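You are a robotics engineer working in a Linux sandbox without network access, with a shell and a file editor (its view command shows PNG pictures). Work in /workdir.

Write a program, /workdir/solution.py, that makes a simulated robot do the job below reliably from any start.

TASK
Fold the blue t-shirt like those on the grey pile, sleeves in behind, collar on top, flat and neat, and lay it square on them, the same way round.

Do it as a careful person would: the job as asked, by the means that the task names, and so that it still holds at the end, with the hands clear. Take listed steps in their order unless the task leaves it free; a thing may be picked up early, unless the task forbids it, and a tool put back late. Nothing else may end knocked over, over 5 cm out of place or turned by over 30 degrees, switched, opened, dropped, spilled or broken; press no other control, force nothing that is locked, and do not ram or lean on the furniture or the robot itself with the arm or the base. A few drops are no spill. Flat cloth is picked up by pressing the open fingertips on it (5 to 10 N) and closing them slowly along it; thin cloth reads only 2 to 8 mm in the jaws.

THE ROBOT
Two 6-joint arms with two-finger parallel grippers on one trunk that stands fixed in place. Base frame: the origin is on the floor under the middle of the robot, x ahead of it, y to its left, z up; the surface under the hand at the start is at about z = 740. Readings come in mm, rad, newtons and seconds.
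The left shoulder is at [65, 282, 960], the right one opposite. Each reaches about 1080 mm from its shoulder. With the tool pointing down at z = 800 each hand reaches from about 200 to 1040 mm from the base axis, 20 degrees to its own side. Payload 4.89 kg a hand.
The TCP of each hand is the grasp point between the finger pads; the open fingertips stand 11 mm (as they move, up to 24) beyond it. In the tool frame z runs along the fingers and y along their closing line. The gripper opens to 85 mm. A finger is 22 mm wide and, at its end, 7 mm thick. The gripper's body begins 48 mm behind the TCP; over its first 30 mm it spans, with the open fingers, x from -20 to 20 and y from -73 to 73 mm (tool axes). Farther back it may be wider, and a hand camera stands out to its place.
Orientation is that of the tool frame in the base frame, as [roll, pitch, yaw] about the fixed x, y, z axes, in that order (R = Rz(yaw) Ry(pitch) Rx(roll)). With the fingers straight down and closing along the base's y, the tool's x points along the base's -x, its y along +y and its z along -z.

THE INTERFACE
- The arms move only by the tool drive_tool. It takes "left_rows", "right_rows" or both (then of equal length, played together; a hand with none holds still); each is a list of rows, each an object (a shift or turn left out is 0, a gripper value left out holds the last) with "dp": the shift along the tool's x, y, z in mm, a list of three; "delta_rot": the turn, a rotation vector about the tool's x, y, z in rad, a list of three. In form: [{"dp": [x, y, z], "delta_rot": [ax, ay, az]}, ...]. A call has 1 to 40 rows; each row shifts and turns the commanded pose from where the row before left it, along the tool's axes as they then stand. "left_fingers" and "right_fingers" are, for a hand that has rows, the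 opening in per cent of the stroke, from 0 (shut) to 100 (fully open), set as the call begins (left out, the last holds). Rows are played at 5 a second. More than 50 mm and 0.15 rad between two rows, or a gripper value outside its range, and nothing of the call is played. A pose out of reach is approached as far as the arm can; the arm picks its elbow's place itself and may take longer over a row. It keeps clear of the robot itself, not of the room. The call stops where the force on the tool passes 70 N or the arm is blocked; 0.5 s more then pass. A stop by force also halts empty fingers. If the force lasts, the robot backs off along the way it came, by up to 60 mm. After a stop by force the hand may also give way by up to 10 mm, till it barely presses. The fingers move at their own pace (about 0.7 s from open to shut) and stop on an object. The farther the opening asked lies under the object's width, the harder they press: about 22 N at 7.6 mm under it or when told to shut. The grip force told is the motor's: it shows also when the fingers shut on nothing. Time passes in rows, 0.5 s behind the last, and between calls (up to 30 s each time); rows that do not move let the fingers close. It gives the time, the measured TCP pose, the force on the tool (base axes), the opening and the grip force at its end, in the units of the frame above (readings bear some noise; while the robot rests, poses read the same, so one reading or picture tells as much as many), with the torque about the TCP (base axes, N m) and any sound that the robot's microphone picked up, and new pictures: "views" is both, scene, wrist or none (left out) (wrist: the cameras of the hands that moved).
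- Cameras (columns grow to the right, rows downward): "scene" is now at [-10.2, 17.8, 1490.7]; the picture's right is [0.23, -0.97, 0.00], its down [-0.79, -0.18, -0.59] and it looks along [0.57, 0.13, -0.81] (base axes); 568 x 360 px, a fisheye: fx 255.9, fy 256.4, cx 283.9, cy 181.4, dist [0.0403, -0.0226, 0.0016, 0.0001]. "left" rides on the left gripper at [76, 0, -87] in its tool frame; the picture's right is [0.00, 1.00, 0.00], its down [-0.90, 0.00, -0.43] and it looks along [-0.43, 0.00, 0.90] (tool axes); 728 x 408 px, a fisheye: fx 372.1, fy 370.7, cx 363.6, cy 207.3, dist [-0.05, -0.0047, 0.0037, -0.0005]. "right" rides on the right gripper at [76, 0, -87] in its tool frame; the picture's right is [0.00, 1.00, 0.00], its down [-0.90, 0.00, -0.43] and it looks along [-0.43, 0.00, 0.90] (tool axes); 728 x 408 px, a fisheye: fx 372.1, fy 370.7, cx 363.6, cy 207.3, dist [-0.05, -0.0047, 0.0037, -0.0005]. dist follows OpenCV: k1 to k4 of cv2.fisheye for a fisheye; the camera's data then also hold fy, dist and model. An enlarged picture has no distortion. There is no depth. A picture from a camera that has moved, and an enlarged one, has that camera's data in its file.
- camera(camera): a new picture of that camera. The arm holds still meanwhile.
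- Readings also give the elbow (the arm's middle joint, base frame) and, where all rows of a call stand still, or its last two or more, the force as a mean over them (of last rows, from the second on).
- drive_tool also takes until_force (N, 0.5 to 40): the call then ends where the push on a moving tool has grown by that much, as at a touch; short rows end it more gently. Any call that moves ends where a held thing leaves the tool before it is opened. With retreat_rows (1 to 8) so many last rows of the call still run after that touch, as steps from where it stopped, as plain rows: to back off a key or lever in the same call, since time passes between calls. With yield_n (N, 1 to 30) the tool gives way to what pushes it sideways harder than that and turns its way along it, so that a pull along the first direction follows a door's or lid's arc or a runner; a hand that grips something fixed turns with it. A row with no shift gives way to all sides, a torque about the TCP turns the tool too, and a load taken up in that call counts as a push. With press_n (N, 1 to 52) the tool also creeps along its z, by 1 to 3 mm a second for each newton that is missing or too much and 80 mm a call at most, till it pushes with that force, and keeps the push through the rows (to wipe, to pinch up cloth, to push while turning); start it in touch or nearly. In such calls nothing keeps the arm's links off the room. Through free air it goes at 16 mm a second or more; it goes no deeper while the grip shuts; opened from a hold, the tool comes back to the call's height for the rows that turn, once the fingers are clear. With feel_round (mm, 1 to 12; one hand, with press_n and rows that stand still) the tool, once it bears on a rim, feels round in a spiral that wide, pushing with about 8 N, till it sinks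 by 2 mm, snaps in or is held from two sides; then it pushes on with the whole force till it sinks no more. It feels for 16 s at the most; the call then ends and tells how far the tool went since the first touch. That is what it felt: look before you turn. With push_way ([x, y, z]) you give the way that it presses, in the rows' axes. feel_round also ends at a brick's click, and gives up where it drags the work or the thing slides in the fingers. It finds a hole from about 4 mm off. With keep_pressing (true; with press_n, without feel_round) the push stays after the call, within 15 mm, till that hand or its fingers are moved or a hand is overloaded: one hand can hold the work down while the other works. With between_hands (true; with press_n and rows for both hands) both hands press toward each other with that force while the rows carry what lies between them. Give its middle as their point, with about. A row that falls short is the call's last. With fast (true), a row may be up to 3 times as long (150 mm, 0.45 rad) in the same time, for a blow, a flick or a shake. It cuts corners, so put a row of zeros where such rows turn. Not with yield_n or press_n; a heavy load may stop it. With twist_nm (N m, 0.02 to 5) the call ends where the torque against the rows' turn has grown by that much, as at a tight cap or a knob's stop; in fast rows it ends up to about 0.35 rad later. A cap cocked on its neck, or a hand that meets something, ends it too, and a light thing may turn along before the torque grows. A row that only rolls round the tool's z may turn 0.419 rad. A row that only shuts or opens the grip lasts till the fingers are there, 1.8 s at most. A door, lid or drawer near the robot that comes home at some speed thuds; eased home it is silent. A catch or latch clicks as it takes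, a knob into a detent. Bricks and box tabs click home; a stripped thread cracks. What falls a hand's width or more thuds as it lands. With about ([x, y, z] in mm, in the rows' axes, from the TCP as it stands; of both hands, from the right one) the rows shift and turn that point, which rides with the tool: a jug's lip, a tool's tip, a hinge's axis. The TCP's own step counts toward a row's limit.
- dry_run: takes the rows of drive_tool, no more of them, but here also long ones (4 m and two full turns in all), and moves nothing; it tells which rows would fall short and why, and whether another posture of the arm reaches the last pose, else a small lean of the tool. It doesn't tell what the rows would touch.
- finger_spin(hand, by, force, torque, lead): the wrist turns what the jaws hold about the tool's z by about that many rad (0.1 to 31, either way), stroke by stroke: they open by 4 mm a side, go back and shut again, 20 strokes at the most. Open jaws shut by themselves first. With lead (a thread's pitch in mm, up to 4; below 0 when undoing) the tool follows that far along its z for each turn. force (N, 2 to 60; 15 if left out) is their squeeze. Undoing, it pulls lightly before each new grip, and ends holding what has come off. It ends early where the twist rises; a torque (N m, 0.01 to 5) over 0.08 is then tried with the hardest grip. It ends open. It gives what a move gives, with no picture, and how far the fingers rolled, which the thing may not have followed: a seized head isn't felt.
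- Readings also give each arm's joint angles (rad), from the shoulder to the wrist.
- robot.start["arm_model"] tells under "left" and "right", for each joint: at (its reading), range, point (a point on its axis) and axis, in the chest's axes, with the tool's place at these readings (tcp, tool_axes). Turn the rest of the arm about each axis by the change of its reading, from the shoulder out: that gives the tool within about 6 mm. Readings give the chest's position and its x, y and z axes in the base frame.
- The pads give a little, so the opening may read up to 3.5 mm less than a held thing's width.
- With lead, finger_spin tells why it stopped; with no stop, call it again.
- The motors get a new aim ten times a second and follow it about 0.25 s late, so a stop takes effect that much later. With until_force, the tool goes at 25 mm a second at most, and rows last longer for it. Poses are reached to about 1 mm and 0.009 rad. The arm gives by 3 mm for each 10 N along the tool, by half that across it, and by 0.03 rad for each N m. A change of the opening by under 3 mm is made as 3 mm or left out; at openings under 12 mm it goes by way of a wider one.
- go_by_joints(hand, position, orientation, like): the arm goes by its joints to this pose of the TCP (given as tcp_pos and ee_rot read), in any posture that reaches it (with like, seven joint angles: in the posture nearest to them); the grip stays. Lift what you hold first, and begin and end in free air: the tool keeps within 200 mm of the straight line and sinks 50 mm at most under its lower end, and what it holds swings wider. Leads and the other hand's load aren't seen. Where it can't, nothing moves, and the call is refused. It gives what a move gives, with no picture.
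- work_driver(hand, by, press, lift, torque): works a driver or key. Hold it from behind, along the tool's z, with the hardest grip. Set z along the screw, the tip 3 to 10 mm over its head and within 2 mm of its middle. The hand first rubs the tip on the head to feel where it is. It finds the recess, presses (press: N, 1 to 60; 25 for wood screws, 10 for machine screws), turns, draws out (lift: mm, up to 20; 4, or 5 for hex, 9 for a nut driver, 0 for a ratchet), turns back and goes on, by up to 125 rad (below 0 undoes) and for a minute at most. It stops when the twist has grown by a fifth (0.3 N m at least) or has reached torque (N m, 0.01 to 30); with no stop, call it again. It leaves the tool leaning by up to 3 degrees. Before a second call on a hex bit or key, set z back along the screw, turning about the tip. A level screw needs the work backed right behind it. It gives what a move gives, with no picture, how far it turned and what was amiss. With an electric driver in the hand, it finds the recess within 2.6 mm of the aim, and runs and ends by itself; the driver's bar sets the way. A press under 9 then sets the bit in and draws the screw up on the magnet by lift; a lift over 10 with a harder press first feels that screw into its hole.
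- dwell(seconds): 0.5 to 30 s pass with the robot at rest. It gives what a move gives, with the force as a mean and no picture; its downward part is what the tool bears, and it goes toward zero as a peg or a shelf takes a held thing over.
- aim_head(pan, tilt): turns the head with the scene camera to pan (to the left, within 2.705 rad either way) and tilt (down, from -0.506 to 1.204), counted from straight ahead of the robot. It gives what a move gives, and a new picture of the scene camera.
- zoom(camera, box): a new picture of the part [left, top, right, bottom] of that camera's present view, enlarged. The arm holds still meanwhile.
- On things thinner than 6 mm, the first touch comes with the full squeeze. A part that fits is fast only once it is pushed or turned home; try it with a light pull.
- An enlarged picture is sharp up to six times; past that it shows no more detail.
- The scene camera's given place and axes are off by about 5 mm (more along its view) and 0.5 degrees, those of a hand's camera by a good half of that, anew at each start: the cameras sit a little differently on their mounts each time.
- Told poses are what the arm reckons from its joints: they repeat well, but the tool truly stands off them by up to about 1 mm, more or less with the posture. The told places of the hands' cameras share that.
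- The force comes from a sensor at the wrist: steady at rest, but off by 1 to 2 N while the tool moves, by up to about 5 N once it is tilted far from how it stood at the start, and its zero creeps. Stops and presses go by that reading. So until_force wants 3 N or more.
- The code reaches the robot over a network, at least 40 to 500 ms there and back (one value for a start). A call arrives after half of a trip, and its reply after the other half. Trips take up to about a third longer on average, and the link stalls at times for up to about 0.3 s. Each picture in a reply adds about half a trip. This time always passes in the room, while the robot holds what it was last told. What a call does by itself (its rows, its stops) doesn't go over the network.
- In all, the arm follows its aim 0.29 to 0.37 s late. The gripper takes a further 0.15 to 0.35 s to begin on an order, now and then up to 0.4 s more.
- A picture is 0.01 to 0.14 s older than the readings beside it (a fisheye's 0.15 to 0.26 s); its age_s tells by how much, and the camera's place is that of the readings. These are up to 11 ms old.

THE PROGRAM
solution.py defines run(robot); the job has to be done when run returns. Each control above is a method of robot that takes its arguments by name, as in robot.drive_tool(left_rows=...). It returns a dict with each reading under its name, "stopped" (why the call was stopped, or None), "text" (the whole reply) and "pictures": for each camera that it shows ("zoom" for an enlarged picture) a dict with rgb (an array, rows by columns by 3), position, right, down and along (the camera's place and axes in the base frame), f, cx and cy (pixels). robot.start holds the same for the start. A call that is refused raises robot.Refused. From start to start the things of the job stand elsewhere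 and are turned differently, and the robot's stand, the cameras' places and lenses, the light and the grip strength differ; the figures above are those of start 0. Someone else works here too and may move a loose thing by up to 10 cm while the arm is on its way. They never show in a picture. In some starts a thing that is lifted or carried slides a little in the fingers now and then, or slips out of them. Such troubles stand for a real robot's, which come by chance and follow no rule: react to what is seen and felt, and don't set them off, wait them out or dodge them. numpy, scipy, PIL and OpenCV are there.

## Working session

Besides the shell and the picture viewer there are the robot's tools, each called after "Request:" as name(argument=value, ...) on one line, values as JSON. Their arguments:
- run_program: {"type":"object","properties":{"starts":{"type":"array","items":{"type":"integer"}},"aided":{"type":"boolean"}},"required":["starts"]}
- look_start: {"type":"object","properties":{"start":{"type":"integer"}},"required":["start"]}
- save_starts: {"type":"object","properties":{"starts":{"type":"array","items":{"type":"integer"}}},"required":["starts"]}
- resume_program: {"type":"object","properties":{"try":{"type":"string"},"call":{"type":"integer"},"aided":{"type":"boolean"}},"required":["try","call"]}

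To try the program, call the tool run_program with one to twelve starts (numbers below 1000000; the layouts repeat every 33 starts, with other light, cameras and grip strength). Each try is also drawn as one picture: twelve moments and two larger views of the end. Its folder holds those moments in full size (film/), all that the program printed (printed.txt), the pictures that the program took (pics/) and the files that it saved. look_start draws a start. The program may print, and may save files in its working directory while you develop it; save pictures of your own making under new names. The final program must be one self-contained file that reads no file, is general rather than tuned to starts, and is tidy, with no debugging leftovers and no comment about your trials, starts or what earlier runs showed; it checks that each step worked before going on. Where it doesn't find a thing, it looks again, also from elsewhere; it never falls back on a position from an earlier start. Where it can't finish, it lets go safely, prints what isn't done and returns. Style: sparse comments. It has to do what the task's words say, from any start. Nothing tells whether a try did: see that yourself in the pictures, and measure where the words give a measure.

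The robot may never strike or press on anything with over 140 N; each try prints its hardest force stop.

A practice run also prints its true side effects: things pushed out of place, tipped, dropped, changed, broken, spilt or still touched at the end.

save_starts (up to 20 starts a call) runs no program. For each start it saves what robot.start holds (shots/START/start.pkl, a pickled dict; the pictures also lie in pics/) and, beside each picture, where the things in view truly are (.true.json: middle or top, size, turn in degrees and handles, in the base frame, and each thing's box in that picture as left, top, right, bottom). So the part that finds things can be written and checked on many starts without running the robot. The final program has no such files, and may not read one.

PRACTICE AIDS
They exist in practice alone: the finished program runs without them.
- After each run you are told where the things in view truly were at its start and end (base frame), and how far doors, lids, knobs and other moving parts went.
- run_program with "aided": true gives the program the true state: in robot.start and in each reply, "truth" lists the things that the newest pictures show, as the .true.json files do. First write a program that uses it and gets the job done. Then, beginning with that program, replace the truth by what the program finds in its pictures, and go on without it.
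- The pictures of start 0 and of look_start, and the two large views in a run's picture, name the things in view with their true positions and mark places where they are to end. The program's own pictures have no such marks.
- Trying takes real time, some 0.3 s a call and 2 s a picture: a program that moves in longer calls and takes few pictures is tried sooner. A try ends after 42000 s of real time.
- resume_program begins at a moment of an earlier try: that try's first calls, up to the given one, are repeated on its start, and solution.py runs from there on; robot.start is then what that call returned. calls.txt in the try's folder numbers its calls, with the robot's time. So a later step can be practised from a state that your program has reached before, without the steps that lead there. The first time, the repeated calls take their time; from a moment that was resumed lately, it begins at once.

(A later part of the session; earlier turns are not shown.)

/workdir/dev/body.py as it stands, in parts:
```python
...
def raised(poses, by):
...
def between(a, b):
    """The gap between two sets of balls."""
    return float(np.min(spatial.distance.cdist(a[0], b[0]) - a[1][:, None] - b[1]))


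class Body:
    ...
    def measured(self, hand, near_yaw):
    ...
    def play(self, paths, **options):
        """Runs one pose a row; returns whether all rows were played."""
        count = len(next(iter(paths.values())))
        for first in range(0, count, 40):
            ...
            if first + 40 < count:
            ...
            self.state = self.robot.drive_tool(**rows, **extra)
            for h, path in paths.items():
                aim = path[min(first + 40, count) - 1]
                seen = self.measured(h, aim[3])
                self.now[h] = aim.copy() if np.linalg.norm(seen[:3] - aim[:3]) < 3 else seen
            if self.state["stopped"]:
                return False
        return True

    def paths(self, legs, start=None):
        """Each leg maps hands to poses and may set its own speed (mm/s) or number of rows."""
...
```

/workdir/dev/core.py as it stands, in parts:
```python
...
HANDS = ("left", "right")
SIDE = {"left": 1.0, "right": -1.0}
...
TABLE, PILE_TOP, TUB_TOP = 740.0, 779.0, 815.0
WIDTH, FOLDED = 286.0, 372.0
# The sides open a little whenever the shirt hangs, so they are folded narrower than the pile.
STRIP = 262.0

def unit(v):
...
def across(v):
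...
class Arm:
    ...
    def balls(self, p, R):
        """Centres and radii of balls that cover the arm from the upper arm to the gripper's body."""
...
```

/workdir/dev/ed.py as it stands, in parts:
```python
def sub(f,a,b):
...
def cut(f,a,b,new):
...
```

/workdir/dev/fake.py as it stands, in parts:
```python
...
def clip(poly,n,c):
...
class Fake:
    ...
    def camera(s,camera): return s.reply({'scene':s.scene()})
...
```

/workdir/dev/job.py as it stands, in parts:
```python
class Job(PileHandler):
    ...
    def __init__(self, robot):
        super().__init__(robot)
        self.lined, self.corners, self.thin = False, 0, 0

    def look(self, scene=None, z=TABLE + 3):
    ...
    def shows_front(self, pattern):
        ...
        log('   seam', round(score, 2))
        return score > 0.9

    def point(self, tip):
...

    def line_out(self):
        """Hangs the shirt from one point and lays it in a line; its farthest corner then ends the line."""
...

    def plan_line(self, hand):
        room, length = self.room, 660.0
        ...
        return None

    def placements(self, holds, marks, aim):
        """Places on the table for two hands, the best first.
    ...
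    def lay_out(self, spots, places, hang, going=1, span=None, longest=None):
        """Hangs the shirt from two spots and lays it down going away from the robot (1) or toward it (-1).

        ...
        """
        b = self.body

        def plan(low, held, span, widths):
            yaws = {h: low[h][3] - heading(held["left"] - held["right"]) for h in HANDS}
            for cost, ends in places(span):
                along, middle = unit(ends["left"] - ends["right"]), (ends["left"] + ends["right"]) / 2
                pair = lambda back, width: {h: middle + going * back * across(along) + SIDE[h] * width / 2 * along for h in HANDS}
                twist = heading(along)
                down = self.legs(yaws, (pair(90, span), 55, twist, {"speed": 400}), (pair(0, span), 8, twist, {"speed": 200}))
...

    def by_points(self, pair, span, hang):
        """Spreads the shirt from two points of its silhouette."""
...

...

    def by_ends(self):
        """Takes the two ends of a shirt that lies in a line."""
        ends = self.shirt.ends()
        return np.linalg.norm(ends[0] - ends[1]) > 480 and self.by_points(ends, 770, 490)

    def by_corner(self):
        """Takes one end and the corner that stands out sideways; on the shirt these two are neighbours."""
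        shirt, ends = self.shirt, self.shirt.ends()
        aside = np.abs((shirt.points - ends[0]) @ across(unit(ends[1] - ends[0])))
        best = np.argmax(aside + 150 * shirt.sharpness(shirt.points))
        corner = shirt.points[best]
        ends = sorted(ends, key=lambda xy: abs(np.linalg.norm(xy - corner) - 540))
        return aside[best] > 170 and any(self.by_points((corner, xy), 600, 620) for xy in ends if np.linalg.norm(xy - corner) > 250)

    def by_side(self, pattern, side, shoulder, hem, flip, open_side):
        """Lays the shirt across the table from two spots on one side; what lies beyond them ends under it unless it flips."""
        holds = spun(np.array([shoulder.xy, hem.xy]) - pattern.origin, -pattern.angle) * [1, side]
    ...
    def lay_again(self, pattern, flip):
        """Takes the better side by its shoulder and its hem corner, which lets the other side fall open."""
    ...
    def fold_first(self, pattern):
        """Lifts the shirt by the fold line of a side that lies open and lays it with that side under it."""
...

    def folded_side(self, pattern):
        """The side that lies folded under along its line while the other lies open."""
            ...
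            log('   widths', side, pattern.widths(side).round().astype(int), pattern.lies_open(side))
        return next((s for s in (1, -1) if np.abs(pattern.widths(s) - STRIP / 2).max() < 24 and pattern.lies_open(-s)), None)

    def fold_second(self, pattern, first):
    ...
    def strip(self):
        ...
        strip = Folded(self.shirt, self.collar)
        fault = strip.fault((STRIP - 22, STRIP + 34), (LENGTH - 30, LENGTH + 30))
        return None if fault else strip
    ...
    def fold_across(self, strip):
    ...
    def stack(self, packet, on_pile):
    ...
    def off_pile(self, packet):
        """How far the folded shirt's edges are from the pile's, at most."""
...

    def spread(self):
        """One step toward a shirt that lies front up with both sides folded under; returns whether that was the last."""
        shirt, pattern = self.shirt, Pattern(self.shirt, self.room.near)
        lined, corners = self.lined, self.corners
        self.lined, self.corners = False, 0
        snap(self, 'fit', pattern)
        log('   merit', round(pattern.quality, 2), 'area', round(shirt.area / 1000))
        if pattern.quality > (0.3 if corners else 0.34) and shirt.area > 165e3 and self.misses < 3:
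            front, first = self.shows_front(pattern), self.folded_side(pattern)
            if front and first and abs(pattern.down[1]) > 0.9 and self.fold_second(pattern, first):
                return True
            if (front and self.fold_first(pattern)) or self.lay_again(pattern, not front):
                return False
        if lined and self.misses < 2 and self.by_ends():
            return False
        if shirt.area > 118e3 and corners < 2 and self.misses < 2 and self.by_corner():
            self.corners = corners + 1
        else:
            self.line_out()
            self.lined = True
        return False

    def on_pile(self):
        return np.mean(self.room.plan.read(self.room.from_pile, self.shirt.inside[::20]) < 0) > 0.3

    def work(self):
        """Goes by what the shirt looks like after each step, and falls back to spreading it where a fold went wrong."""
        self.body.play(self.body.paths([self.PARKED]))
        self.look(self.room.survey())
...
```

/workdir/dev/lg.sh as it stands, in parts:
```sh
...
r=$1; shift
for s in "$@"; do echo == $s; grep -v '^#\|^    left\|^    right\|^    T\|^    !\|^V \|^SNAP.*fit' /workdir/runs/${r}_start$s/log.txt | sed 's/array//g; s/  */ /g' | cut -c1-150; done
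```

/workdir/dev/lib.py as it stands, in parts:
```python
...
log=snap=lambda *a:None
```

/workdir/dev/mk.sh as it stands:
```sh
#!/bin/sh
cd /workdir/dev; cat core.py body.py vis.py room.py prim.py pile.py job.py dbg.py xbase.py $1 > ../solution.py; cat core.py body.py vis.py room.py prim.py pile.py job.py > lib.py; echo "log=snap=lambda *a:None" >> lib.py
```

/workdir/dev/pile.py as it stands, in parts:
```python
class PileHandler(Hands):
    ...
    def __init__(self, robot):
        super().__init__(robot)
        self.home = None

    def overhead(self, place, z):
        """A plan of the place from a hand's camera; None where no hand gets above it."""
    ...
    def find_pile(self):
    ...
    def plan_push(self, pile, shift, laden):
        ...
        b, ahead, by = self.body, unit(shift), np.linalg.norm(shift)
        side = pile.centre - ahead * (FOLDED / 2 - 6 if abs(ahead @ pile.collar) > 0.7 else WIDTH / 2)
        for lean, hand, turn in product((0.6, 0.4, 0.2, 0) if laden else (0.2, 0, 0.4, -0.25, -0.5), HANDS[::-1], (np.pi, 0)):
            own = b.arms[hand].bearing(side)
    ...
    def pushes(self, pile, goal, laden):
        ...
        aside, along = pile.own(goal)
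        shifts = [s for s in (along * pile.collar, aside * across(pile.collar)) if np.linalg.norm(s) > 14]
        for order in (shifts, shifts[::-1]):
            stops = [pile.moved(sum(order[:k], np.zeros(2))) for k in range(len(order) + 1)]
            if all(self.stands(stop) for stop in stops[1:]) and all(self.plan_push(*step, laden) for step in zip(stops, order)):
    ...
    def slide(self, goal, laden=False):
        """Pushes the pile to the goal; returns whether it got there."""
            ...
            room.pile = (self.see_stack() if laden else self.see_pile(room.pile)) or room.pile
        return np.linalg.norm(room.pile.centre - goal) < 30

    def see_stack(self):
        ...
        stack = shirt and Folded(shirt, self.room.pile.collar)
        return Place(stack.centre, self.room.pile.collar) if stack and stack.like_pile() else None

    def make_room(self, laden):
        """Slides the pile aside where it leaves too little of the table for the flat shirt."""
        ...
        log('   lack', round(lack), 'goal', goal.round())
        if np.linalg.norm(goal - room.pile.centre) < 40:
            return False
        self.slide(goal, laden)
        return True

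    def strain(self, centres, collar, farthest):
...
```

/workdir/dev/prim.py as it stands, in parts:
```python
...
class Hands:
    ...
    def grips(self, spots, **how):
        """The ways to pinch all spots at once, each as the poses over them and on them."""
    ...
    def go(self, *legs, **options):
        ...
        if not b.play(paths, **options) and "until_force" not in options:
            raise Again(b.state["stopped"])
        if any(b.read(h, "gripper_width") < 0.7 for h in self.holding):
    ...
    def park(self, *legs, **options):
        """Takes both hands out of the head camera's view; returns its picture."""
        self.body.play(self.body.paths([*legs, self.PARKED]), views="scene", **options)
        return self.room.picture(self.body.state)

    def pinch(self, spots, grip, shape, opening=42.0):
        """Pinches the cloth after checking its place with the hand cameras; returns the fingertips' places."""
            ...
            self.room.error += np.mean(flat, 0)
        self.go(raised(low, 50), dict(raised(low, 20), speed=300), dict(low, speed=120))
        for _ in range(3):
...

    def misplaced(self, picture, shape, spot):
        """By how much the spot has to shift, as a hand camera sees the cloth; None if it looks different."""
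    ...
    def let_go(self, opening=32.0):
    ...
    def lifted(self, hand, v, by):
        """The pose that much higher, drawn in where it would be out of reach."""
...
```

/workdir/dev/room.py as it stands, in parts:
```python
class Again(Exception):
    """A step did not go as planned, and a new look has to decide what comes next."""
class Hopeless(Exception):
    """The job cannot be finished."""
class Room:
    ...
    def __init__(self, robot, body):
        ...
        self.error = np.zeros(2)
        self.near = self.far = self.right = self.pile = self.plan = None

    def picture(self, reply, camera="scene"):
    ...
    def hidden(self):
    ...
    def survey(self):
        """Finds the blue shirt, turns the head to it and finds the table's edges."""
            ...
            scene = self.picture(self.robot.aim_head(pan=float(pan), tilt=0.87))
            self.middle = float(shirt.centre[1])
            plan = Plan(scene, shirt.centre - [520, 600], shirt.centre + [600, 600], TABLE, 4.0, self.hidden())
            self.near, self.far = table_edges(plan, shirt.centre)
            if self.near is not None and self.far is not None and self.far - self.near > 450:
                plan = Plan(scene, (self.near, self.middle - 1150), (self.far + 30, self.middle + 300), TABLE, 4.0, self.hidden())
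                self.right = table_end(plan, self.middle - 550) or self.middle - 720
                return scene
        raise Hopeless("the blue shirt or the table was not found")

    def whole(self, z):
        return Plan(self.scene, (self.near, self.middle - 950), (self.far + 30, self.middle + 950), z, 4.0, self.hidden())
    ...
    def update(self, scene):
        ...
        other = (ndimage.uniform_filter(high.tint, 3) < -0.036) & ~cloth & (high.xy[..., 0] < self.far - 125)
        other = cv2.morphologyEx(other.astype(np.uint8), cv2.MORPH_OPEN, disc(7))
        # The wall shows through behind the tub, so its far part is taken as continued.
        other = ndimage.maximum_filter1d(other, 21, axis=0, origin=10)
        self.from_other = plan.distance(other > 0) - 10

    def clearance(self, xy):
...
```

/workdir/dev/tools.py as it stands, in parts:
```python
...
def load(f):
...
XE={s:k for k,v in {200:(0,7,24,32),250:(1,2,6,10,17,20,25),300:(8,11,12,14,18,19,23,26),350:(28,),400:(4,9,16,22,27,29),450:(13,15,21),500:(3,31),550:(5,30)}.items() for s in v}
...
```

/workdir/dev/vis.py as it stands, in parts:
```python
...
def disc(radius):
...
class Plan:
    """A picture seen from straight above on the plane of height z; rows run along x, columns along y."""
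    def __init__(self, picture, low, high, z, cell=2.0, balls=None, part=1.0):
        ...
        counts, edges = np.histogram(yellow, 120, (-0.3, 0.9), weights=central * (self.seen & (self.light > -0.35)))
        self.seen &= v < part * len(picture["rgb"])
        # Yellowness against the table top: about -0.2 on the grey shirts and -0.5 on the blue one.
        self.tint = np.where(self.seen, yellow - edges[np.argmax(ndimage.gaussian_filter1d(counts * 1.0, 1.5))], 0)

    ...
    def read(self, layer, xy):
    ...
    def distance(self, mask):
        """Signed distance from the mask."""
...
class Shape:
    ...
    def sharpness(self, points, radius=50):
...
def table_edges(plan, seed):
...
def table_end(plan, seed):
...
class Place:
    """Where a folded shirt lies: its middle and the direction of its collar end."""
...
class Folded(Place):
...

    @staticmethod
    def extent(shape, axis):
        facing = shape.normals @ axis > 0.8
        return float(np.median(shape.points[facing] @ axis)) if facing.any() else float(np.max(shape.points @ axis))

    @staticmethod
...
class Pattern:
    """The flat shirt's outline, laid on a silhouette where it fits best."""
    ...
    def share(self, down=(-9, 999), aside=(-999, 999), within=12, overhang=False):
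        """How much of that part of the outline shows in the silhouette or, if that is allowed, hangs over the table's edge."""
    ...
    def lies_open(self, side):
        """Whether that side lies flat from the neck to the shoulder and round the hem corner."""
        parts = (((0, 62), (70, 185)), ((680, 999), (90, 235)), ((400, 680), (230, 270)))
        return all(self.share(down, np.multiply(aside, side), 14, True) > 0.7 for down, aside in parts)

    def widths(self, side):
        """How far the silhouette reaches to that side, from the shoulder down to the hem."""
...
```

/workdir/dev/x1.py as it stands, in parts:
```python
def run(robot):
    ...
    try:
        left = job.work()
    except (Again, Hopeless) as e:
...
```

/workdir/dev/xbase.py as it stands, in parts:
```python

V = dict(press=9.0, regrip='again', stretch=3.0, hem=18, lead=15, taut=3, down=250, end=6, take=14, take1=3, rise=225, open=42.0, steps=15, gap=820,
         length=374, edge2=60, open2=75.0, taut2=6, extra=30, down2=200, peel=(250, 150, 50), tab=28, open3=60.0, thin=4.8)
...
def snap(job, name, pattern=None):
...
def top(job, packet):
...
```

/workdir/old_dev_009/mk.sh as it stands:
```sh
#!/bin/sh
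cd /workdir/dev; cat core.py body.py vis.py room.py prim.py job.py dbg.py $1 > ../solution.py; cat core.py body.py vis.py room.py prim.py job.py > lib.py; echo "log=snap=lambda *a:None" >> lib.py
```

```bash
cd /workdir/dev; for s in 0 1 2 6 9 14; do echo "$s: $(grep '^   pile\|^   push\|HOME\|lack' ../runs/023_start$s/log.txt | sed 's/lean.*//; s/\] \[.*/]/; s/\.[0-9]*//g; s/  */ /g' | tr '\n' ';')"; done; grep -A9 'push right \[-17' ../runs/023_start1/log.txt | grep -v '^    T' | cut -c1-140; grep -h '^   tip' ../runs/023_start*/log.txt | tr -d '[]' | awk '{d=sqrt($2*$2+$3*$3); if(d>25) printf "%d ", d}'
```

```text
0:  pile [ 470 -468]; lack 36 goal [ 470 -468]; pile [ 470 -467]; push right [ 67 312] ; pile [ 533 -160]; lack 46 goal [ 470 -468]; push right [ -56 -309] ; push right [-21 4] ; push right [ -5 -29] ;HOME True [8 0];
1:  pile [ 514 -895]; lack 18 goal [ 514 -896]; pile [ 514 -897]; push right [-44 500] ; pile [ 466 -396]; push right [-17 -2] ; push right [-21 -3] ; push right [-20 -3] ; push right [-19 -3] ;HOME False [-45 501];
2:  pile [ 566 -280]; lack 136 goal [ 560 -376]; push right [ -7 -96] ; pile [ 561 -371]; pile [ 561 -371]; push right [ 9 150] ; pile [ 565 -231]; push right [ -1 -49] ;HOME True [3 4];
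6:  pile [ 508 -372]; lack 5 goal [ 509 -372]; pile [ 508 -372]; push right [-18 279] ; pile [489 -93]; lack 5 goal [ 509 -372]; push right [ 25 -278] ;HOME True [11 14];
9:  pile [ 652 -298]; lack 229 goal [ 602 -460]; push right [ -50 -162] ; pile [ 633 -457]; push right [-30 4] ; pile [ 603 -454];
14:  pile [ 565 -358]; lack 7 goal [ 566 -359]; pile [ 565 -359]; push right [-15 180] ; pile [ 546 -172]; push right [ 20 -186] ; push right [ 2 -15] ;HOME True [12 3];
   push right [-17.  -2.] lean [-0.59 -0.08]
#108 drive_tool {'left_rows': 6, 'right_rows': 6, 'right_fingers': 100, 'fast': True} real 2/3595 clock 256.9
    left [420.4, 379.1, 1270.4] F [-0.1, -0.2, 0.0] w 31.7 g 0.0
    right [695.6, -367.3, 906.9] F [0.9, 0.1, -0.5] w 85.3 g 0.0
#109 drive_tool {'right_rows': 10} real 26/3621 clock 260.6
    right [688.6, -367.6, 904.7] F [-0.1, -0.2, -0.4] w 85.3 g 0.0
#110 drive_tool {'right_rows': 8, 'views': 'wrist', 'right_fingers': 100, 'fast': True} real 2/3623 clock 263.0
    right [437.2, -308.6, 1184.9] F [0.4, -0.3, 1.1] w 85.3 g 0.1
53 25 25 25 27 34 37 45 46 30 40 49 26 31 33 36 44 27 32 26 
```

```bash
cd /workdir/dev; mkdir -p ../old_dev_023; cp *.py ../old_dev_023/; cat > /tmp/p1.py <<'EOF'
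import sys; sys.path.insert(0,'/workdir/dev')
from ed import *
# ---- body
sub('body.py','''    """The gap between two sets of balls."""
    return float(np.min(spatial.distance.cdist(a[0], b[0]) - a[1][:, None] - b[1]))
''','''    """The gap between two arms' balls; the robot keeps a wider berth round its upper arms."""
    first, second = (radii + 40 * (radii > 47) for radii in (a[1], b[1]))
    return float(np.min(spatial.distance.cdist(a[0], b[0]) - first[:, None] - second))
''')
sub('body.py','''"""Runs one pose a row; returns whether all rows were played."""''','''"""Runs one pose a row; returns whether the hands got to the last."""''')
sub('body.py','''            for h, path in paths.items():
                aim = path[min(first + 40, count) - 1]
                seen = self.measured(h, aim[3])
                self.now[h] = aim.copy() if np.linalg.norm(seen[:3] - aim[:3]) < 3 else seen
            if self.state["stopped"]:
''','''            short = False
            for h, path in paths.items():
                aim = path[min(first + 40, count) - 1]
                seen = self.measured(h, min(path, key=lambda v: np.linalg.norm(v[:3] - self.read(h, "tcp_pos")))[3])
                off = np.linalg.norm(seen[:3] - aim[:3])
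                self.now[h] = aim.copy() if off < 3 else seen
                short |= off > 14 and "press_n" not in options
            if self.state["stopped"] or short:
''')
# ---- vis
sub('vis.py','''        self.seen &= v < part * len(picture["rgb"])
''','''        counts = ndimage.gaussian_filter1d(counts * 1.0, 1.5)
        # The walls and the tub are bright too, but less yellow than the table top.
        peaks = (counts == ndimage.maximum_filter1d(counts, 5)) & (counts >= 0.3 * counts.max())
        table = edges[np.flatnonzero(peaks[:np.argmax(counts) + 12])[-1]]
        self.seen &= v < part * len(picture["rgb"])
''')
sub('vis.py','yellow - edges[np.argmax(ndimage.gaussian_filter1d(counts * 1.0, 1.5))], 0)','yellow - table, 0)')
sub('vis.py','''        parts = (((0, 62), (70, 185)), ((680, 999), (90, 235)), ((400, 680), (230, 270)))
        return all(self.share(down, np.multiply(aside, side), 14, True) > 0.7 for down, aside in parts)
''','''        parts = (((0, 62), (70, 185), 16), ((680, 999), (90, 235), 32), ((400, 660), (230, 270), 22))
        return all(self.share(down, np.multiply(aside, side), within, True) > 0.7 for down, aside, within in parts)
''')
# ---- room
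cut('room.py','            self.middle = float(shirt.centre[1])','        raise Hopeless("the blue shirt or','''            plan = Plan(scene, shirt.centre - [520, 600], shirt.centre + [600, 600], TABLE, 4.0, self.hidden())
            near, far = table_edges(plan, shirt.centre)
            if self.near is None and near is not None and far is not None and far - near > 450:
                self.near, self.far, self.middle = near, far, float(shirt.centre[1])
                plan = Plan(scene, (near, self.middle - 1150), (far + 30, self.middle + 300), TABLE, 4.0, self.hidden())
                self.right = table_end(plan, self.middle - 550) or self.middle - 720
            if self.near is not None:
                return scene
''')
sub('room.py','self.near = self.far = self.right = self.pile = self.plan = None','self.near = self.far = self.right = self.pile = self.plan = None\n        self.other = False')
sub('room.py','''        other = cv2.morphologyEx(other.astype(np.uint8), cv2.MORPH_OPEN, disc(7))
        # The wall shows through behind the tub, so its far part is taken as continued.
        other = ndimage.maximum_filter1d(other, 21, axis=0, origin=10)
        self.from_other = plan.distance(other > 0) - 10
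''','''        other = (other | (self.other & (cloth | ~high.seen))) & (self.from_pile > 12)
        self.other = cv2.morphologyEx(other.astype(np.uint8), cv2.MORPH_OPEN, disc(7)) > 0
        # The wall shows through behind the tub, so its far part is taken as continued.
        self.from_other = plan.distance(ndimage.maximum_filter1d(self.other, 21, axis=0, origin=10)) - 10
''')
# ---- prim
sub('prim.py','''            raise Again(b.state["stopped"])''','''            raise Again(b.state["stopped"] or "the hands fell short")''')
sub('prim.py','''        self.body.play(self.body.paths([*legs, self.PARKED]), views="scene", **options)
        return self.room.picture(self.body.state)
''','''        b = self.body
        if b.play(b.paths([*legs, self.PARKED]), views="scene", **options):
            return self.room.picture(b.state)
        for hand in ("right", "left", "right"):
            if not b.play(b.paths([{hand: self.PARKED[hand]}])):
                b.play(b.paths([{hand: b.now[hand] + [0, 120 * SIDE[hand], 60, 0, 0, 0], "speed": 200}]))
        return self.room.picture(self.robot.camera(camera="scene"))
''')
cut('prim.py','        self.go(raised(low, 50), dict(raised(low, 20)','    def misplaced','''        self.go(dict(raised(low, 78), speed=400), dict(low, speed=50))
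        still = lambda rows: dict({h: b.now[h] for h in low}, rows=rows)
        for _ in range(3):
            self.go(still(3), press_n=V['press'])
            if all(b.read(h, "force")[2] > 3 for h in low):
                break
        else:
            raise Again("the fingertips do not bear on the cloth")
        self.holding = set(low)
        shut = {h + "_fingers": 0 for h in low}
        self.go(still(4), press_n=V['press'], **shut)
        held = {h: b.tip(h)[:2] for h in low}
        # Shut again clear of the table, the fingers take a firmer hold.
        self.go(raised({h: b.now[h] for h in low}, 6), {"rows": 1}, **shut)
        return held

''')
# ---- pile
sub('pile.py','''        side = pile.centre - ahead * (FOLDED / 2 - 6 if abs(ahead @ pile.collar) > 0.7 else WIDTH / 2)
''','''        side = pile.centre - ahead * np.interp(ahead @ pile.collar, [-1, 0, 1], [FOLDED / 2 - 14, WIDTH / 2, FOLDED / 2 - 6])
''')
sub('pile.py','''        shifts = [s for s in (along * pile.collar, aside * across(pile.collar)) if np.linalg.norm(s) > 14]
        for order in (shifts, shifts[::-1]):
''','''        shifts = [s for s in (along * pile.collar, aside * across(pile.collar)) if np.linalg.norm(s) > 19]
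        shifts.sort(key=np.linalg.norm)
        for order in (shifts[::-1], shifts):
''')
sub('pile.py','''        self.home = None
''','''        self.home = None
        self.overlay = np.zeros(2)
''')
sub('pile.py','Place(stack.centre, self.room.pile.collar) if','Place(stack.centre - self.overlay, self.room.pile.collar) if')
sub('pile.py','return np.linalg.norm(room.pile.centre - goal) < 30','return np.linalg.norm(room.pile.centre - goal) < 35')
sub('pile.py','''        if np.linalg.norm(goal - room.pile.centre) < 40:
            return False
        self.slide(goal, laden)
        return True
''','''        if np.linalg.norm(goal - room.pile.centre) > 40:
            self.slide(goal, laden)
''')
# ---- job
sub('job.py','''        self.lined, self.corners, self.thin = False, 0, 0
''','''        self.shirt = self.collar = None
        # Where a true corner of the shirt is known to lie, and whether the shirt lies in a line between two.
        self.corner, self.lined = None, False
        self.sides = self.thin = 0
''')
sub('job.py','score > 0.9','score > 0.75')
cut('job.py','    def line_out(self):','    def plan_line','''    def line_out(self, corner):
        """Hangs the shirt from a corner, or else from any point, and lays it in a line."""
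        shirt = self.shirt
        merit = 40 * np.minimum(shirt.normals @ unit(-shirt.centre) + 0.3, 0) + 70 * shirt.sharpness(shirt.points)
        if corner is not None:
            merit -= np.linalg.norm(shirt.points - corner, axis=1)
        lines = {h: self.plan_line(h) for h in HANDS}
        for tip in shirt.points[np.argsort(-merit)[12 * self.misses::3]]:
            for hand in sorted((h for h in HANDS if lines[h]), key=lambda h: SIDE[h] * (-150 - tip[1])):
                spots = {hand: self.point(tip)}
                for grip in self.grips(spots, above=8.0):
                    self.pinch(spots, grip, shirt)
                    self.lay_line(hand, lines[hand])
                    self.lined = corner is not None and np.linalg.norm(tip - corner) < 70
                    return
        raise Hopeless("the shirt lies out of reach")

    def lay_line(self, hand, legs):
        """The point that hangs lowest is a true corner, and it ends the line."""
        self.go({hand: self.lifted(hand, self.body.now[hand], 90), "speed": 250}, *legs)
        end = self.body.tip(hand)[:2]
        self.look(self.let_go())
        self.corner = self.shirt.points[np.argmax(np.linalg.norm(self.shirt.points - end, axis=1))]

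''')
cut('job.py','    def by_points(self','    def by_side(','''    def by_ends(self):
        """Spreads a shirt that lies in a line from its two ends."""
        def places(span):
            holds = {h: (0, SIDE[h] * span / 2) for h in HANDS}
            marks = [(*holds[h], 50, h, self.LEANING) for h in HANDS]
            marks += [(-back, a, 20, None, 0) for back, wide in ((0, 150), (220, 250), (450, 130)) for a in (-wide, wide)]
            return self.placements(holds, marks, np.clip(self.room.near + 490, 780, self.room.far - 100))

        ends = sorted(self.shirt.ends(), key=lambda xy: -xy[1])
        if ends[0][1] - ends[1][1] < 450 or not self.lay_out(dict(zip(HANDS, map(self.point, ends))), places, 490, 1, 770, 860):
            return False
        ends = self.shirt.ends()
        self.corner = ends[np.argmax(self.shirt.sharpness(ends))]
        return True

''')
sub('job.py','''np.abs(pattern.widths(s) - STRIP / 2).max() < 24 and pattern.lies_open(-s)), None)''','''self.straight(pattern.widths(s)) and pattern.lies_open(-s)), None)''')
sub('job.py','''    def folded_side(self, pattern):''','''    @staticmethod
    def straight(widths):
        return abs(np.median(widths) - STRIP / 2) < 17 and np.abs(widths - np.median(widths)).max() < 28

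    def folded_side(self, pattern):''')
cut('job.py','    def spread(self):','    def on_pile','''    def spread(self):
        """One step toward a shirt that lies front up with both sides folded under; returns whether that was the last."""
        shirt, pattern = self.shirt, Pattern(self.shirt, self.room.near)
        corner, lined = self.corner, self.lined
        self.corner, self.lined = None, False
        snap(self, 'fit', pattern)
        log('   merit', round(pattern.quality, 2), 'area', round(shirt.area / 1000))
        if pattern.quality > 0.42 and shirt.area > 175e3 and self.sides < 7 and self.misses < 3:
            self.sides += 1
            front, first = self.shows_front(pattern), self.folded_side(pattern)
            if front and first and abs(pattern.down[1]) > 0.9 and self.fold_second(pattern, first):
                return True
            if (front and self.fold_first(pattern)) or self.lay_again(pattern, not front):
                return False
        self.sides = 0
        try:
            if not (lined and self.misses < 2 and self.by_ends()):
                self.line_out(corner)
        except Again:
            if not self.lifted_off():
                self.corner, self.lined = corner, lined
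            raise
        return False

    def lifted_off(self):
        return [h for h in self.holding if self.body.now[h][2] > TABLE + 150]

''')
cut('job.py','    def work(self):',None,'''    def work(self, stage="heap"):
        """Goes by what the shirt looks like after each step, and falls back to spreading it where a fold went wrong."""
        lays, upset = 0, False
        for _ in range(V['steps']):
            try:
                if upset:
                    self.recover()
                    upset = False
                if stage == "folded":
                    on_pile = self.on_pile()
                    packet, fault = self.packet(PILE_TOP + 8 if on_pile else TABLE + 8)
                    if on_pile and not fault and self.off_pile(packet) < 21:
                        self.overlay = packet.centre - self.room.pile.centre
                        return None
                    lays += 1
                    if fault and V['once'] and (on_pile or packet.length > 420):
                        self.off_pile(packet)
                        self.overlay = packet.centre - self.room.pile.centre
                        return fault
                    if (fault and not V['once']) or lays > 3 or not self.stack(packet, on_pile):
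                        log('REDO', fault)
                        stage, lays = "heap", 0
                elif stage == "strip":
                    strip = self.strip()
                    stage = "folded" if strip and self.fold_across(strip) else "loose"
                elif stage == "heap":
                    self.make_room(self.on_pile())
                    self.look()
                    stage = "loose"
                elif self.spread():
                    stage = "strip"
                self.misses = 0
            except Again as trouble:
                log('AGAIN', trouble)
                upset = True
        return "the shirt could not be folded neatly"

    def recover(self):
        """Puts down what the hands still hold and looks again."""
        b = self.body
        hands = [h for h in self.lifted_off() if b.read(h, "gripper_width") >= 0.7]
        lines = {h: legs for h in hands for legs in [self.plan_line(h)] if legs}
        if lines:
            hand = min(lines, key=lambda h: np.linalg.norm(lines[h][0][h][:2] - b.now[h][:2]))
            idle, self.holding = other(hand), {hand}
            away = self.PARKED[idle] + [0, 200 * SIDE[idle], 0, 0, 0, 0]
            b.play(b.paths([{idle: b.now[idle], "rows": 3}, {idle: away}]), **{idle + "_fingers": 50})
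            self.lay_line(hand, lines[hand])
        elif hands:
            raise Hopeless("there is no place to put the shirt down")
        else:
            self.holding = {h for h in HANDS if b.now[h][2] < TABLE + 150}
            self.look(self.let_go(60.0) if self.holding else None)

    def begin(self):
        self.body.play(self.body.paths([self.PARKED]))
        self.look(self.room.survey())
        self.find_pile()
''')
sub('x1.py','        left = job.work()','        job.begin(); left = job.work()')
sub('xbase.py',"regrip='again', stretch=3.0","once=True, stretch=4.0")
sub('xbase.py',"take=14, take1=3","take=23, take1=0")
sub('core.py',"STRIP = 262.0","STRIP = 254.0")
sub('job.py',"(STRIP - 22, STRIP + 34)","(STRIP - 18, STRIP + 42)")
EOF
python /tmp/p1.py; sh mk.sh x1.py; rm -f ../pics/a.png; python map.py 023 30:2 30:6 30:7 30:14 5:7 1:5; cat > tint.py <<'EOF'
"""table reference on all saved pictures: old mode vs the yellowest peak"""
from tools import *; import lib as S
bad=0;n=0
for f in sorted(glob.glob('/workdir/runs/023_start*/v[0-9][0-9].pkl')):
    s=int(f.split('start')[1].split('/')[0]); d=pickle.load(open(f,'rb')); m=json.load(open(f'/workdir/shots/{s}/pics/000_scene.true.json'))['things'][0]['centre'][1]
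    r=[]
    for z in (743,762,810):
        p=S.Plan(d['scene'],(XE[s],m-950),(XE[s]+730,m+950),z,4.0); t=p.tint[10:150,170:330]; t=t[(p.light[10:150,170:330]>-.35)&(t>-.06)]; r.append(np.median(t))
    n+=1
    if np.abs(r).max()>.02: print(f[-22:],np.round(r,3))
print(n)
EOF
python tint.py
```

```text
ns/023_start30/v01.pkl [0.   0.   0.03]
ns/023_start30/v02.pkl [-0.01  0.    0.03]
ns/023_start30/v03.pkl [ 0.01 -0.03 -0.02]
ns/023_start30/v10.pkl [-0.    0.    0.03]
ns/023_start30/v11.pkl [-0.04 -0.03 -0.01]
ns/023_start30/v12.pkl [-0.03 -0.03 -0.01]
ns/023_start30/v13.pkl [-0.04 -0.03 -0.01]
ns/023_start30/v14.pkl [-0.03 -0.03 -0.01]
ns/023_start30/v15.pkl [-0.04 -0.03 -0.02]
uns/023_start8/v16.pkl [0.01 0.02 0.06]
184
```

View /workdir/pics/a.png

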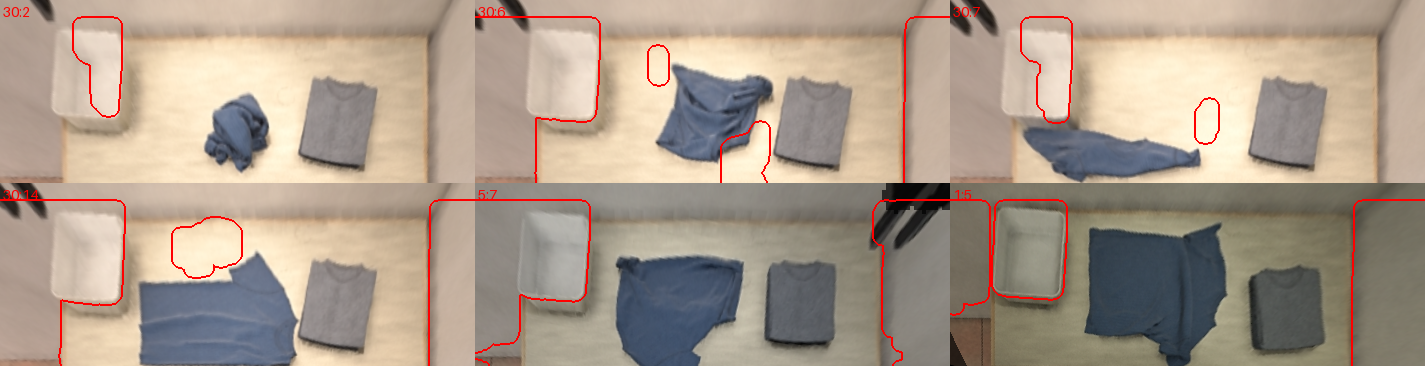

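```bash
cd /workdir; ls; ls dev; wc -l dev/*.py; cat dev/mk.sh; cat dev/core.py dev/body.py
```

```text
dev
old_dev_009
old_dev_023
pics
runs
shots
solution.py
start0
big.py
body.py
chain.py
col.py
cor.py
core.py
dbg.py
e2.py
e3.py
e4.py
e5.py
e6.py
e7.py
e8.py
ed.py
fake.py
fake2.py
fview.py
grip.py
held.py
job.py
layouts.json
lg.sh
lib.py
map.py
mk.sh
mont.py
pick.py
pile.py
piles.py
pin.py
plans.py
prim.py
refake.py
res.py
room.py
seq.py
sides.py
tint.py
tools.py
tops.py
try.sh
vis.py
why.py
why2.py
x1.py
x2.py
x3.py
xbase.py
    14 dev/big.py
   107 dev/body.py
    42 dev/chain.py
    12 dev/col.py
    10 dev/cor.py
   123 dev/core.py
    44 dev/dbg.py
    23 dev/e2.py
    64 dev/e3.py
    11 dev/e4.py
    25 dev/e5.py
    18 dev/e6.py
    17 dev/e7.py
    14 dev/e8.py
     4 dev/ed.py
   119 dev/fake.py
   119 dev/fake2.py
    19 dev/fview.py
    11 dev/grip.py
    23 dev/held.py
   460 dev/job.py
  1456 dev/lib.py
    10 dev/map.py
    13 dev/mont.py
    13 dev/pick.py
   152 dev/pile.py
    16 dev/piles.py
     8 dev/pin.py
    13 dev/plans.py
   192 dev/prim.py
    29 dev/refake.py
    10 dev/res.py
    96 dev/room.py
    15 dev/seq.py
    18 dev/sides.py
    11 dev/tint.py
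    18 dev/tools.py
     8 dev/tops.py
   325 dev/vis.py
    26 dev/why.py
    26 dev/why2.py
    20 dev/x1.py
    13 dev/x2.py
    18 dev/x3.py
    25 dev/xbase.py
  3810 total
#!/bin/sh
cd /workdir/dev; cat core.py body.py vis.py room.py prim.py pile.py job.py dbg.py xbase.py $1 > ../solution.py; cat core.py body.py vis.py room.py prim.py pile.py job.py > lib.py; echo "log=snap=lambda *a:None" >> lib.py
from collections import namedtuple
from itertools import islice, product

import cv2
import numpy as np
from scipy import ndimage, spatial
from scipy.spatial.transform import Rotation

HANDS = ("left", "right")
SIDE = {"left": 1.0, "right": -1.0}
UP = np.array([0.0, 0.0, 1.0])
TABLE, PILE_TOP, TUB_TOP = 740.0, 779.0, 815.0
WIDTH, FOLDED = 286.0, 372.0
# The sides open a little whenever the shirt hangs, so they are folded narrower than the pile.
STRIP = 254.0


def unit(v):
    v = np.asarray(v, float)
    return v / max(np.linalg.norm(v), 1e-9)


def heading(v):
    return float(np.arctan2(v[1], v[0]))


def way(angle):
    return np.array([np.cos(angle), np.sin(angle)])


def across(v):
    return np.array([-v[1], v[0]])


def spun(points, angle):
    return np.asarray(points) @ np.array([way(angle), across(way(angle))])


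def wrap(angle):
    return (angle + np.pi) % (2 * np.pi) - np.pi


def at(xy, z):
    return np.array([xy[0], xy[1], z], float)


def turn_between(a, b):
    return Rotation.from_matrix(a.T @ b).as_rotvec()


def other(hand):
    return "right" if hand == "left" else "left"


def dot(a, b):
    return np.sum(a * b, axis=-1)


def frame(v):
    """The tool's axes in one pose or many: fingers down, closing across the yaw, then leant along the lean vector."""
    lean = Rotation.from_rotvec(v[..., [5, 4, 3]] * [1, -1, 0])
    return (lean * Rotation.from_rotvec(v[..., 3:4] * UP)).as_matrix() * [-1, 1, -1]


class Arm:
    """Closed-form kinematics of one arm, elbow up."""

    UPPER, FORE, OFFSET, WRIST, HAND = 425.0, 392.2, 134.0, 100.0, 242.0

    def __init__(self, hand, start):
        model = start["arm_model"][hand]
        self.side = SIDE[hand]
        self.base = np.array(model["point"][0]) + np.array(start["chest position"])
        self.range = np.array(model["range"])[[0, 1, 3, 4, 5, 6]] + [0.08, -0.08]
        # Folded any tighter, the arm meets its own base.
        self.range[1, 0], self.range[2, 1] = -0.75, 2.68

    def bearing(self, p):
        x, y = (np.asarray(p)[..., :2] - self.base[:2]).T
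        return np.arctan2(y, x) + self.side * np.arcsin(np.minimum(1.0, self.OFFSET / np.hypot(x, y)))

    def solve(self, p, R):
        """Joint angles and the stretch that is left (mm, below 0 out of reach)."""
        x, z = R[..., 0], R[..., 2]
        wrist = p - self.HAND * z
        psi = self.bearing(wrist)
        e = np.stack([np.cos(psi), np.sin(psi), 0 * psi], -1)
        n = e[..., [1, 0, 2]] * [-1, 1, 0]
        a = np.cross(z, n)
        a /= np.linalg.norm(a, axis=-1, keepdims=True) + 1e-9
        v = wrist - self.WRIST * a - self.base
        r, h = dot(v, e), v[..., 2]
        span = np.hypot(r, h)
        elbow = np.arccos(np.clip((span**2 - self.UPPER**2 - self.FORE**2) / (2 * self.UPPER * self.FORE), -1, 1))
        shoulder = np.arctan2(r, h) - np.arctan2(self.FORE * np.sin(elbow), self.UPPER + self.FORE * np.cos(elbow))
        pitch = shoulder + elbow - np.arctan2(-a[..., 2], dot(a, e))
        swing = np.arccos(np.clip(-self.side * dot(z, n), -1, 1))
        roll = self.side * np.arctan2(dot(np.cross(a, x), z), -dot(a, x))
        return np.stack([-self.side * psi, shoulder, elbow, pitch, swing, roll], -1), self.UPPER + self.FORE - span

    def reaches(self, p, R, spare=12.0):
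        q, stretch = self.solve(p, R)
        inside = np.all((q > self.range[:, 0]) & (q < self.range[:, 1]), axis=-1)
        return inside & (stretch > spare) & (np.abs(np.sin(q[..., 4])) > 0.25)

    def balls(self, p, R):
        """Centres and radii of balls that cover the arm from the upper arm to the gripper's body."""
        q, _ = self.solve(p, R)
        psi = -self.side * q[0]
        e, inward = at(way(psi), 0), -self.side * at(way(psi + np.pi / 2), 0)
        elbow = self.base + self.UPPER * (np.sin(q[1]) * e + np.cos(q[1]) * UP)
        wrist = p - self.HAND * R[:, 2]
        a = unit(np.cross(R[:, 2], -self.side * inward))
        knuckle = wrist - self.WRIST * a
        fore = knuckle - self.OFFSET * inward
        links = [(self.base, self.base + 160 * inward, 70), (self.base + 138 * inward, elbow + 138 * inward, 48),
                 (elbow - 10 * inward, elbow + 160 * inward, 66),
                 (elbow, fore, 44), (fore - 20 * inward, knuckle, 46), (knuckle - 25 * a, wrist, 46),
                 (wrist - 25 * R[:, 2], p - 125 * R[:, 2], 46), (p + R @ [0, -15, -105], p + R @ [0, 15, -105], 42),
                 (p + R @ [0, -52, -66], p + R @ [0, 52, -66], 22),
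                 (p + R @ [76, -8, -105], p + R @ [76, 8, -105], 32), (p + R @ [0, -36, -36], p + R @ [0, 36, -36], 19)]
        steps = [np.linspace(a, b, 2 + int(np.linalg.norm(b - a) / 45)) for a, b, _ in links]
        return np.vstack(steps), np.concatenate([np.full(len(s), link[2]) for s, link in zip(steps, links)])


def pose(p, yaw, lean=(0.0, 0.0)):
    """A hand's pose as x, y, z, yaw and the lean vector, which blend linearly along a path."""
    lean = np.asarray(lean, float)
    return np.concatenate([np.broadcast_to([*p, yaw], (*lean.shape[:-1], 4)), lean], -1)


def tip_length(opening):
    """How far the fingertips stand beyond the TCP."""
    return 57.0 * np.cos(np.arcsin(opening / 114.0 - 0.1045)) - 32.7


def tipped(tip, yaw, lean=(0.0, 0.0), opening=5.0):
    """The pose that has the fingertips at tip."""
    v = pose(tip, yaw, lean)
    v[..., :3] -= tip_length(opening) * frame(v)[..., 2]
    return v


def raised(poses, by):
    return {h: v + [0, 0, by, 0, 0, 0] for h, v in poses.items()}


def between(a, b):
    """The gap between two arms' balls; the robot keeps a wider berth round its upper arms."""
    first, second = (radii + 40 * (radii > 47) for radii in (a[1], b[1]))
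    return float(np.min(spatial.distance.cdist(a[0], b[0]) - first[:, None] - second))


class Body:
    def __init__(self, robot):
        self.robot = robot
        self.state = robot.start
        self.arms = {h: Arm(h, robot.start) for h in HANDS}
        self.now = {h: self.measured(h, 0.0) for h in HANDS}

    def read(self, hand, name):
        return np.array(self.state[f"{hand}_{name}"], float)

    def measured(self, hand, near_yaw):
        R = Rotation.from_euler("xyz", self.read(hand, "ee_rot")).as_matrix()
        lean = np.arccos(np.clip(-R[2, 2], -1, 1)) * unit(R[:2, 2])
        yaw = turn_between(R, frame(pose(np.zeros(3), 0.0, lean)))[2]
        return pose(self.read(hand, "tcp_pos"), near_yaw + wrap(yaw - near_yaw), lean)

    def reaches(self, hand, v, spare=12.0):
        return self.arms[hand].reaches(v[..., :3], frame(v), spare)

    def balls(self, hand, v):
        return self.arms[hand].balls(v[:3], frame(v))

    def gap(self, poses):
        return between(*(self.balls(h, poses[h]) for h in HANDS))

    def tip(self, hand):
        return self.now[hand][:3] + tip_length(5.0) * frame(self.now[hand])[:, 2]

    def rows(self, hand, path):
        p = self.read(hand, "tcp_pos")
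        R = Rotation.from_euler("xyz", self.read(hand, "ee_rot")).as_matrix()
        rows = []
        for v in path:
            R1 = frame(v)
            rows.append({"dp": (R.T @ (v[:3] - p)).tolist(), "delta_rot": turn_between(R, R1).tolist()})
            p, R = v[:3], R1
        return rows

    def play(self, paths, **options):
        """Runs one pose a row; returns whether the hands got to the last."""
        count = len(next(iter(paths.values())))
        for first in range(0, count, 40):
            rows = {h + "_rows": self.rows(h, path[first:first + 40]) for h, path in paths.items()}
            fast = any(np.linalg.norm(r["dp"]) > 49 or np.linalg.norm(r["delta_rot"]) > 0.148
                       for each in rows.values() for r in each)
            extra = dict(options, fast=True) if fast else dict(options)
            if first + 40 < count:
                extra.pop("views", None)
            self.state = self.robot.drive_tool(**rows, **extra)
            short = False
            for h, path in paths.items():
                aim = path[min(first + 40, count) - 1]
                seen = self.measured(h, min(path, key=lambda v: np.linalg.norm(v[:3] - self.read(h, "tcp_pos")))[3])
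                off = np.linalg.norm(seen[:3] - aim[:3])
                self.now[h] = aim.copy() if off < 3 else seen
                short |= off > 14 and "press_n" not in options
            if self.state["stopped"] or short:
                return False
        return True

    def paths(self, legs, start=None):
        """Each leg maps hands to poses and may set its own speed (mm/s) or number of rows."""
        hands = [h for h in HANDS if any(h in leg for leg in legs)]
        last = {h: (start or self.now)[h] for h in hands}
        paths = {h: [] for h in hands}
        for leg in legs:
            step = leg.get("speed", 600) / 5
            goal = {h: np.asarray(leg.get(h, last[h]), float) for h in hands}
            count = leg.get("rows", 1)
            for h in hands:
                d = goal[h] - last[h]
                swing = (abs(d[3]) + np.hypot(d[4], d[5])) / np.clip(step / 300, 0.13, 0.4)
                count = max(count, int(np.ceil(max(np.linalg.norm(d[:3]) / step, swing))))
            for h in hands:
                paths[h] += [last[h] + (goal[h] - last[h]) * (i + 1) / count for i in range(count)]
            last = goal
        return paths
```

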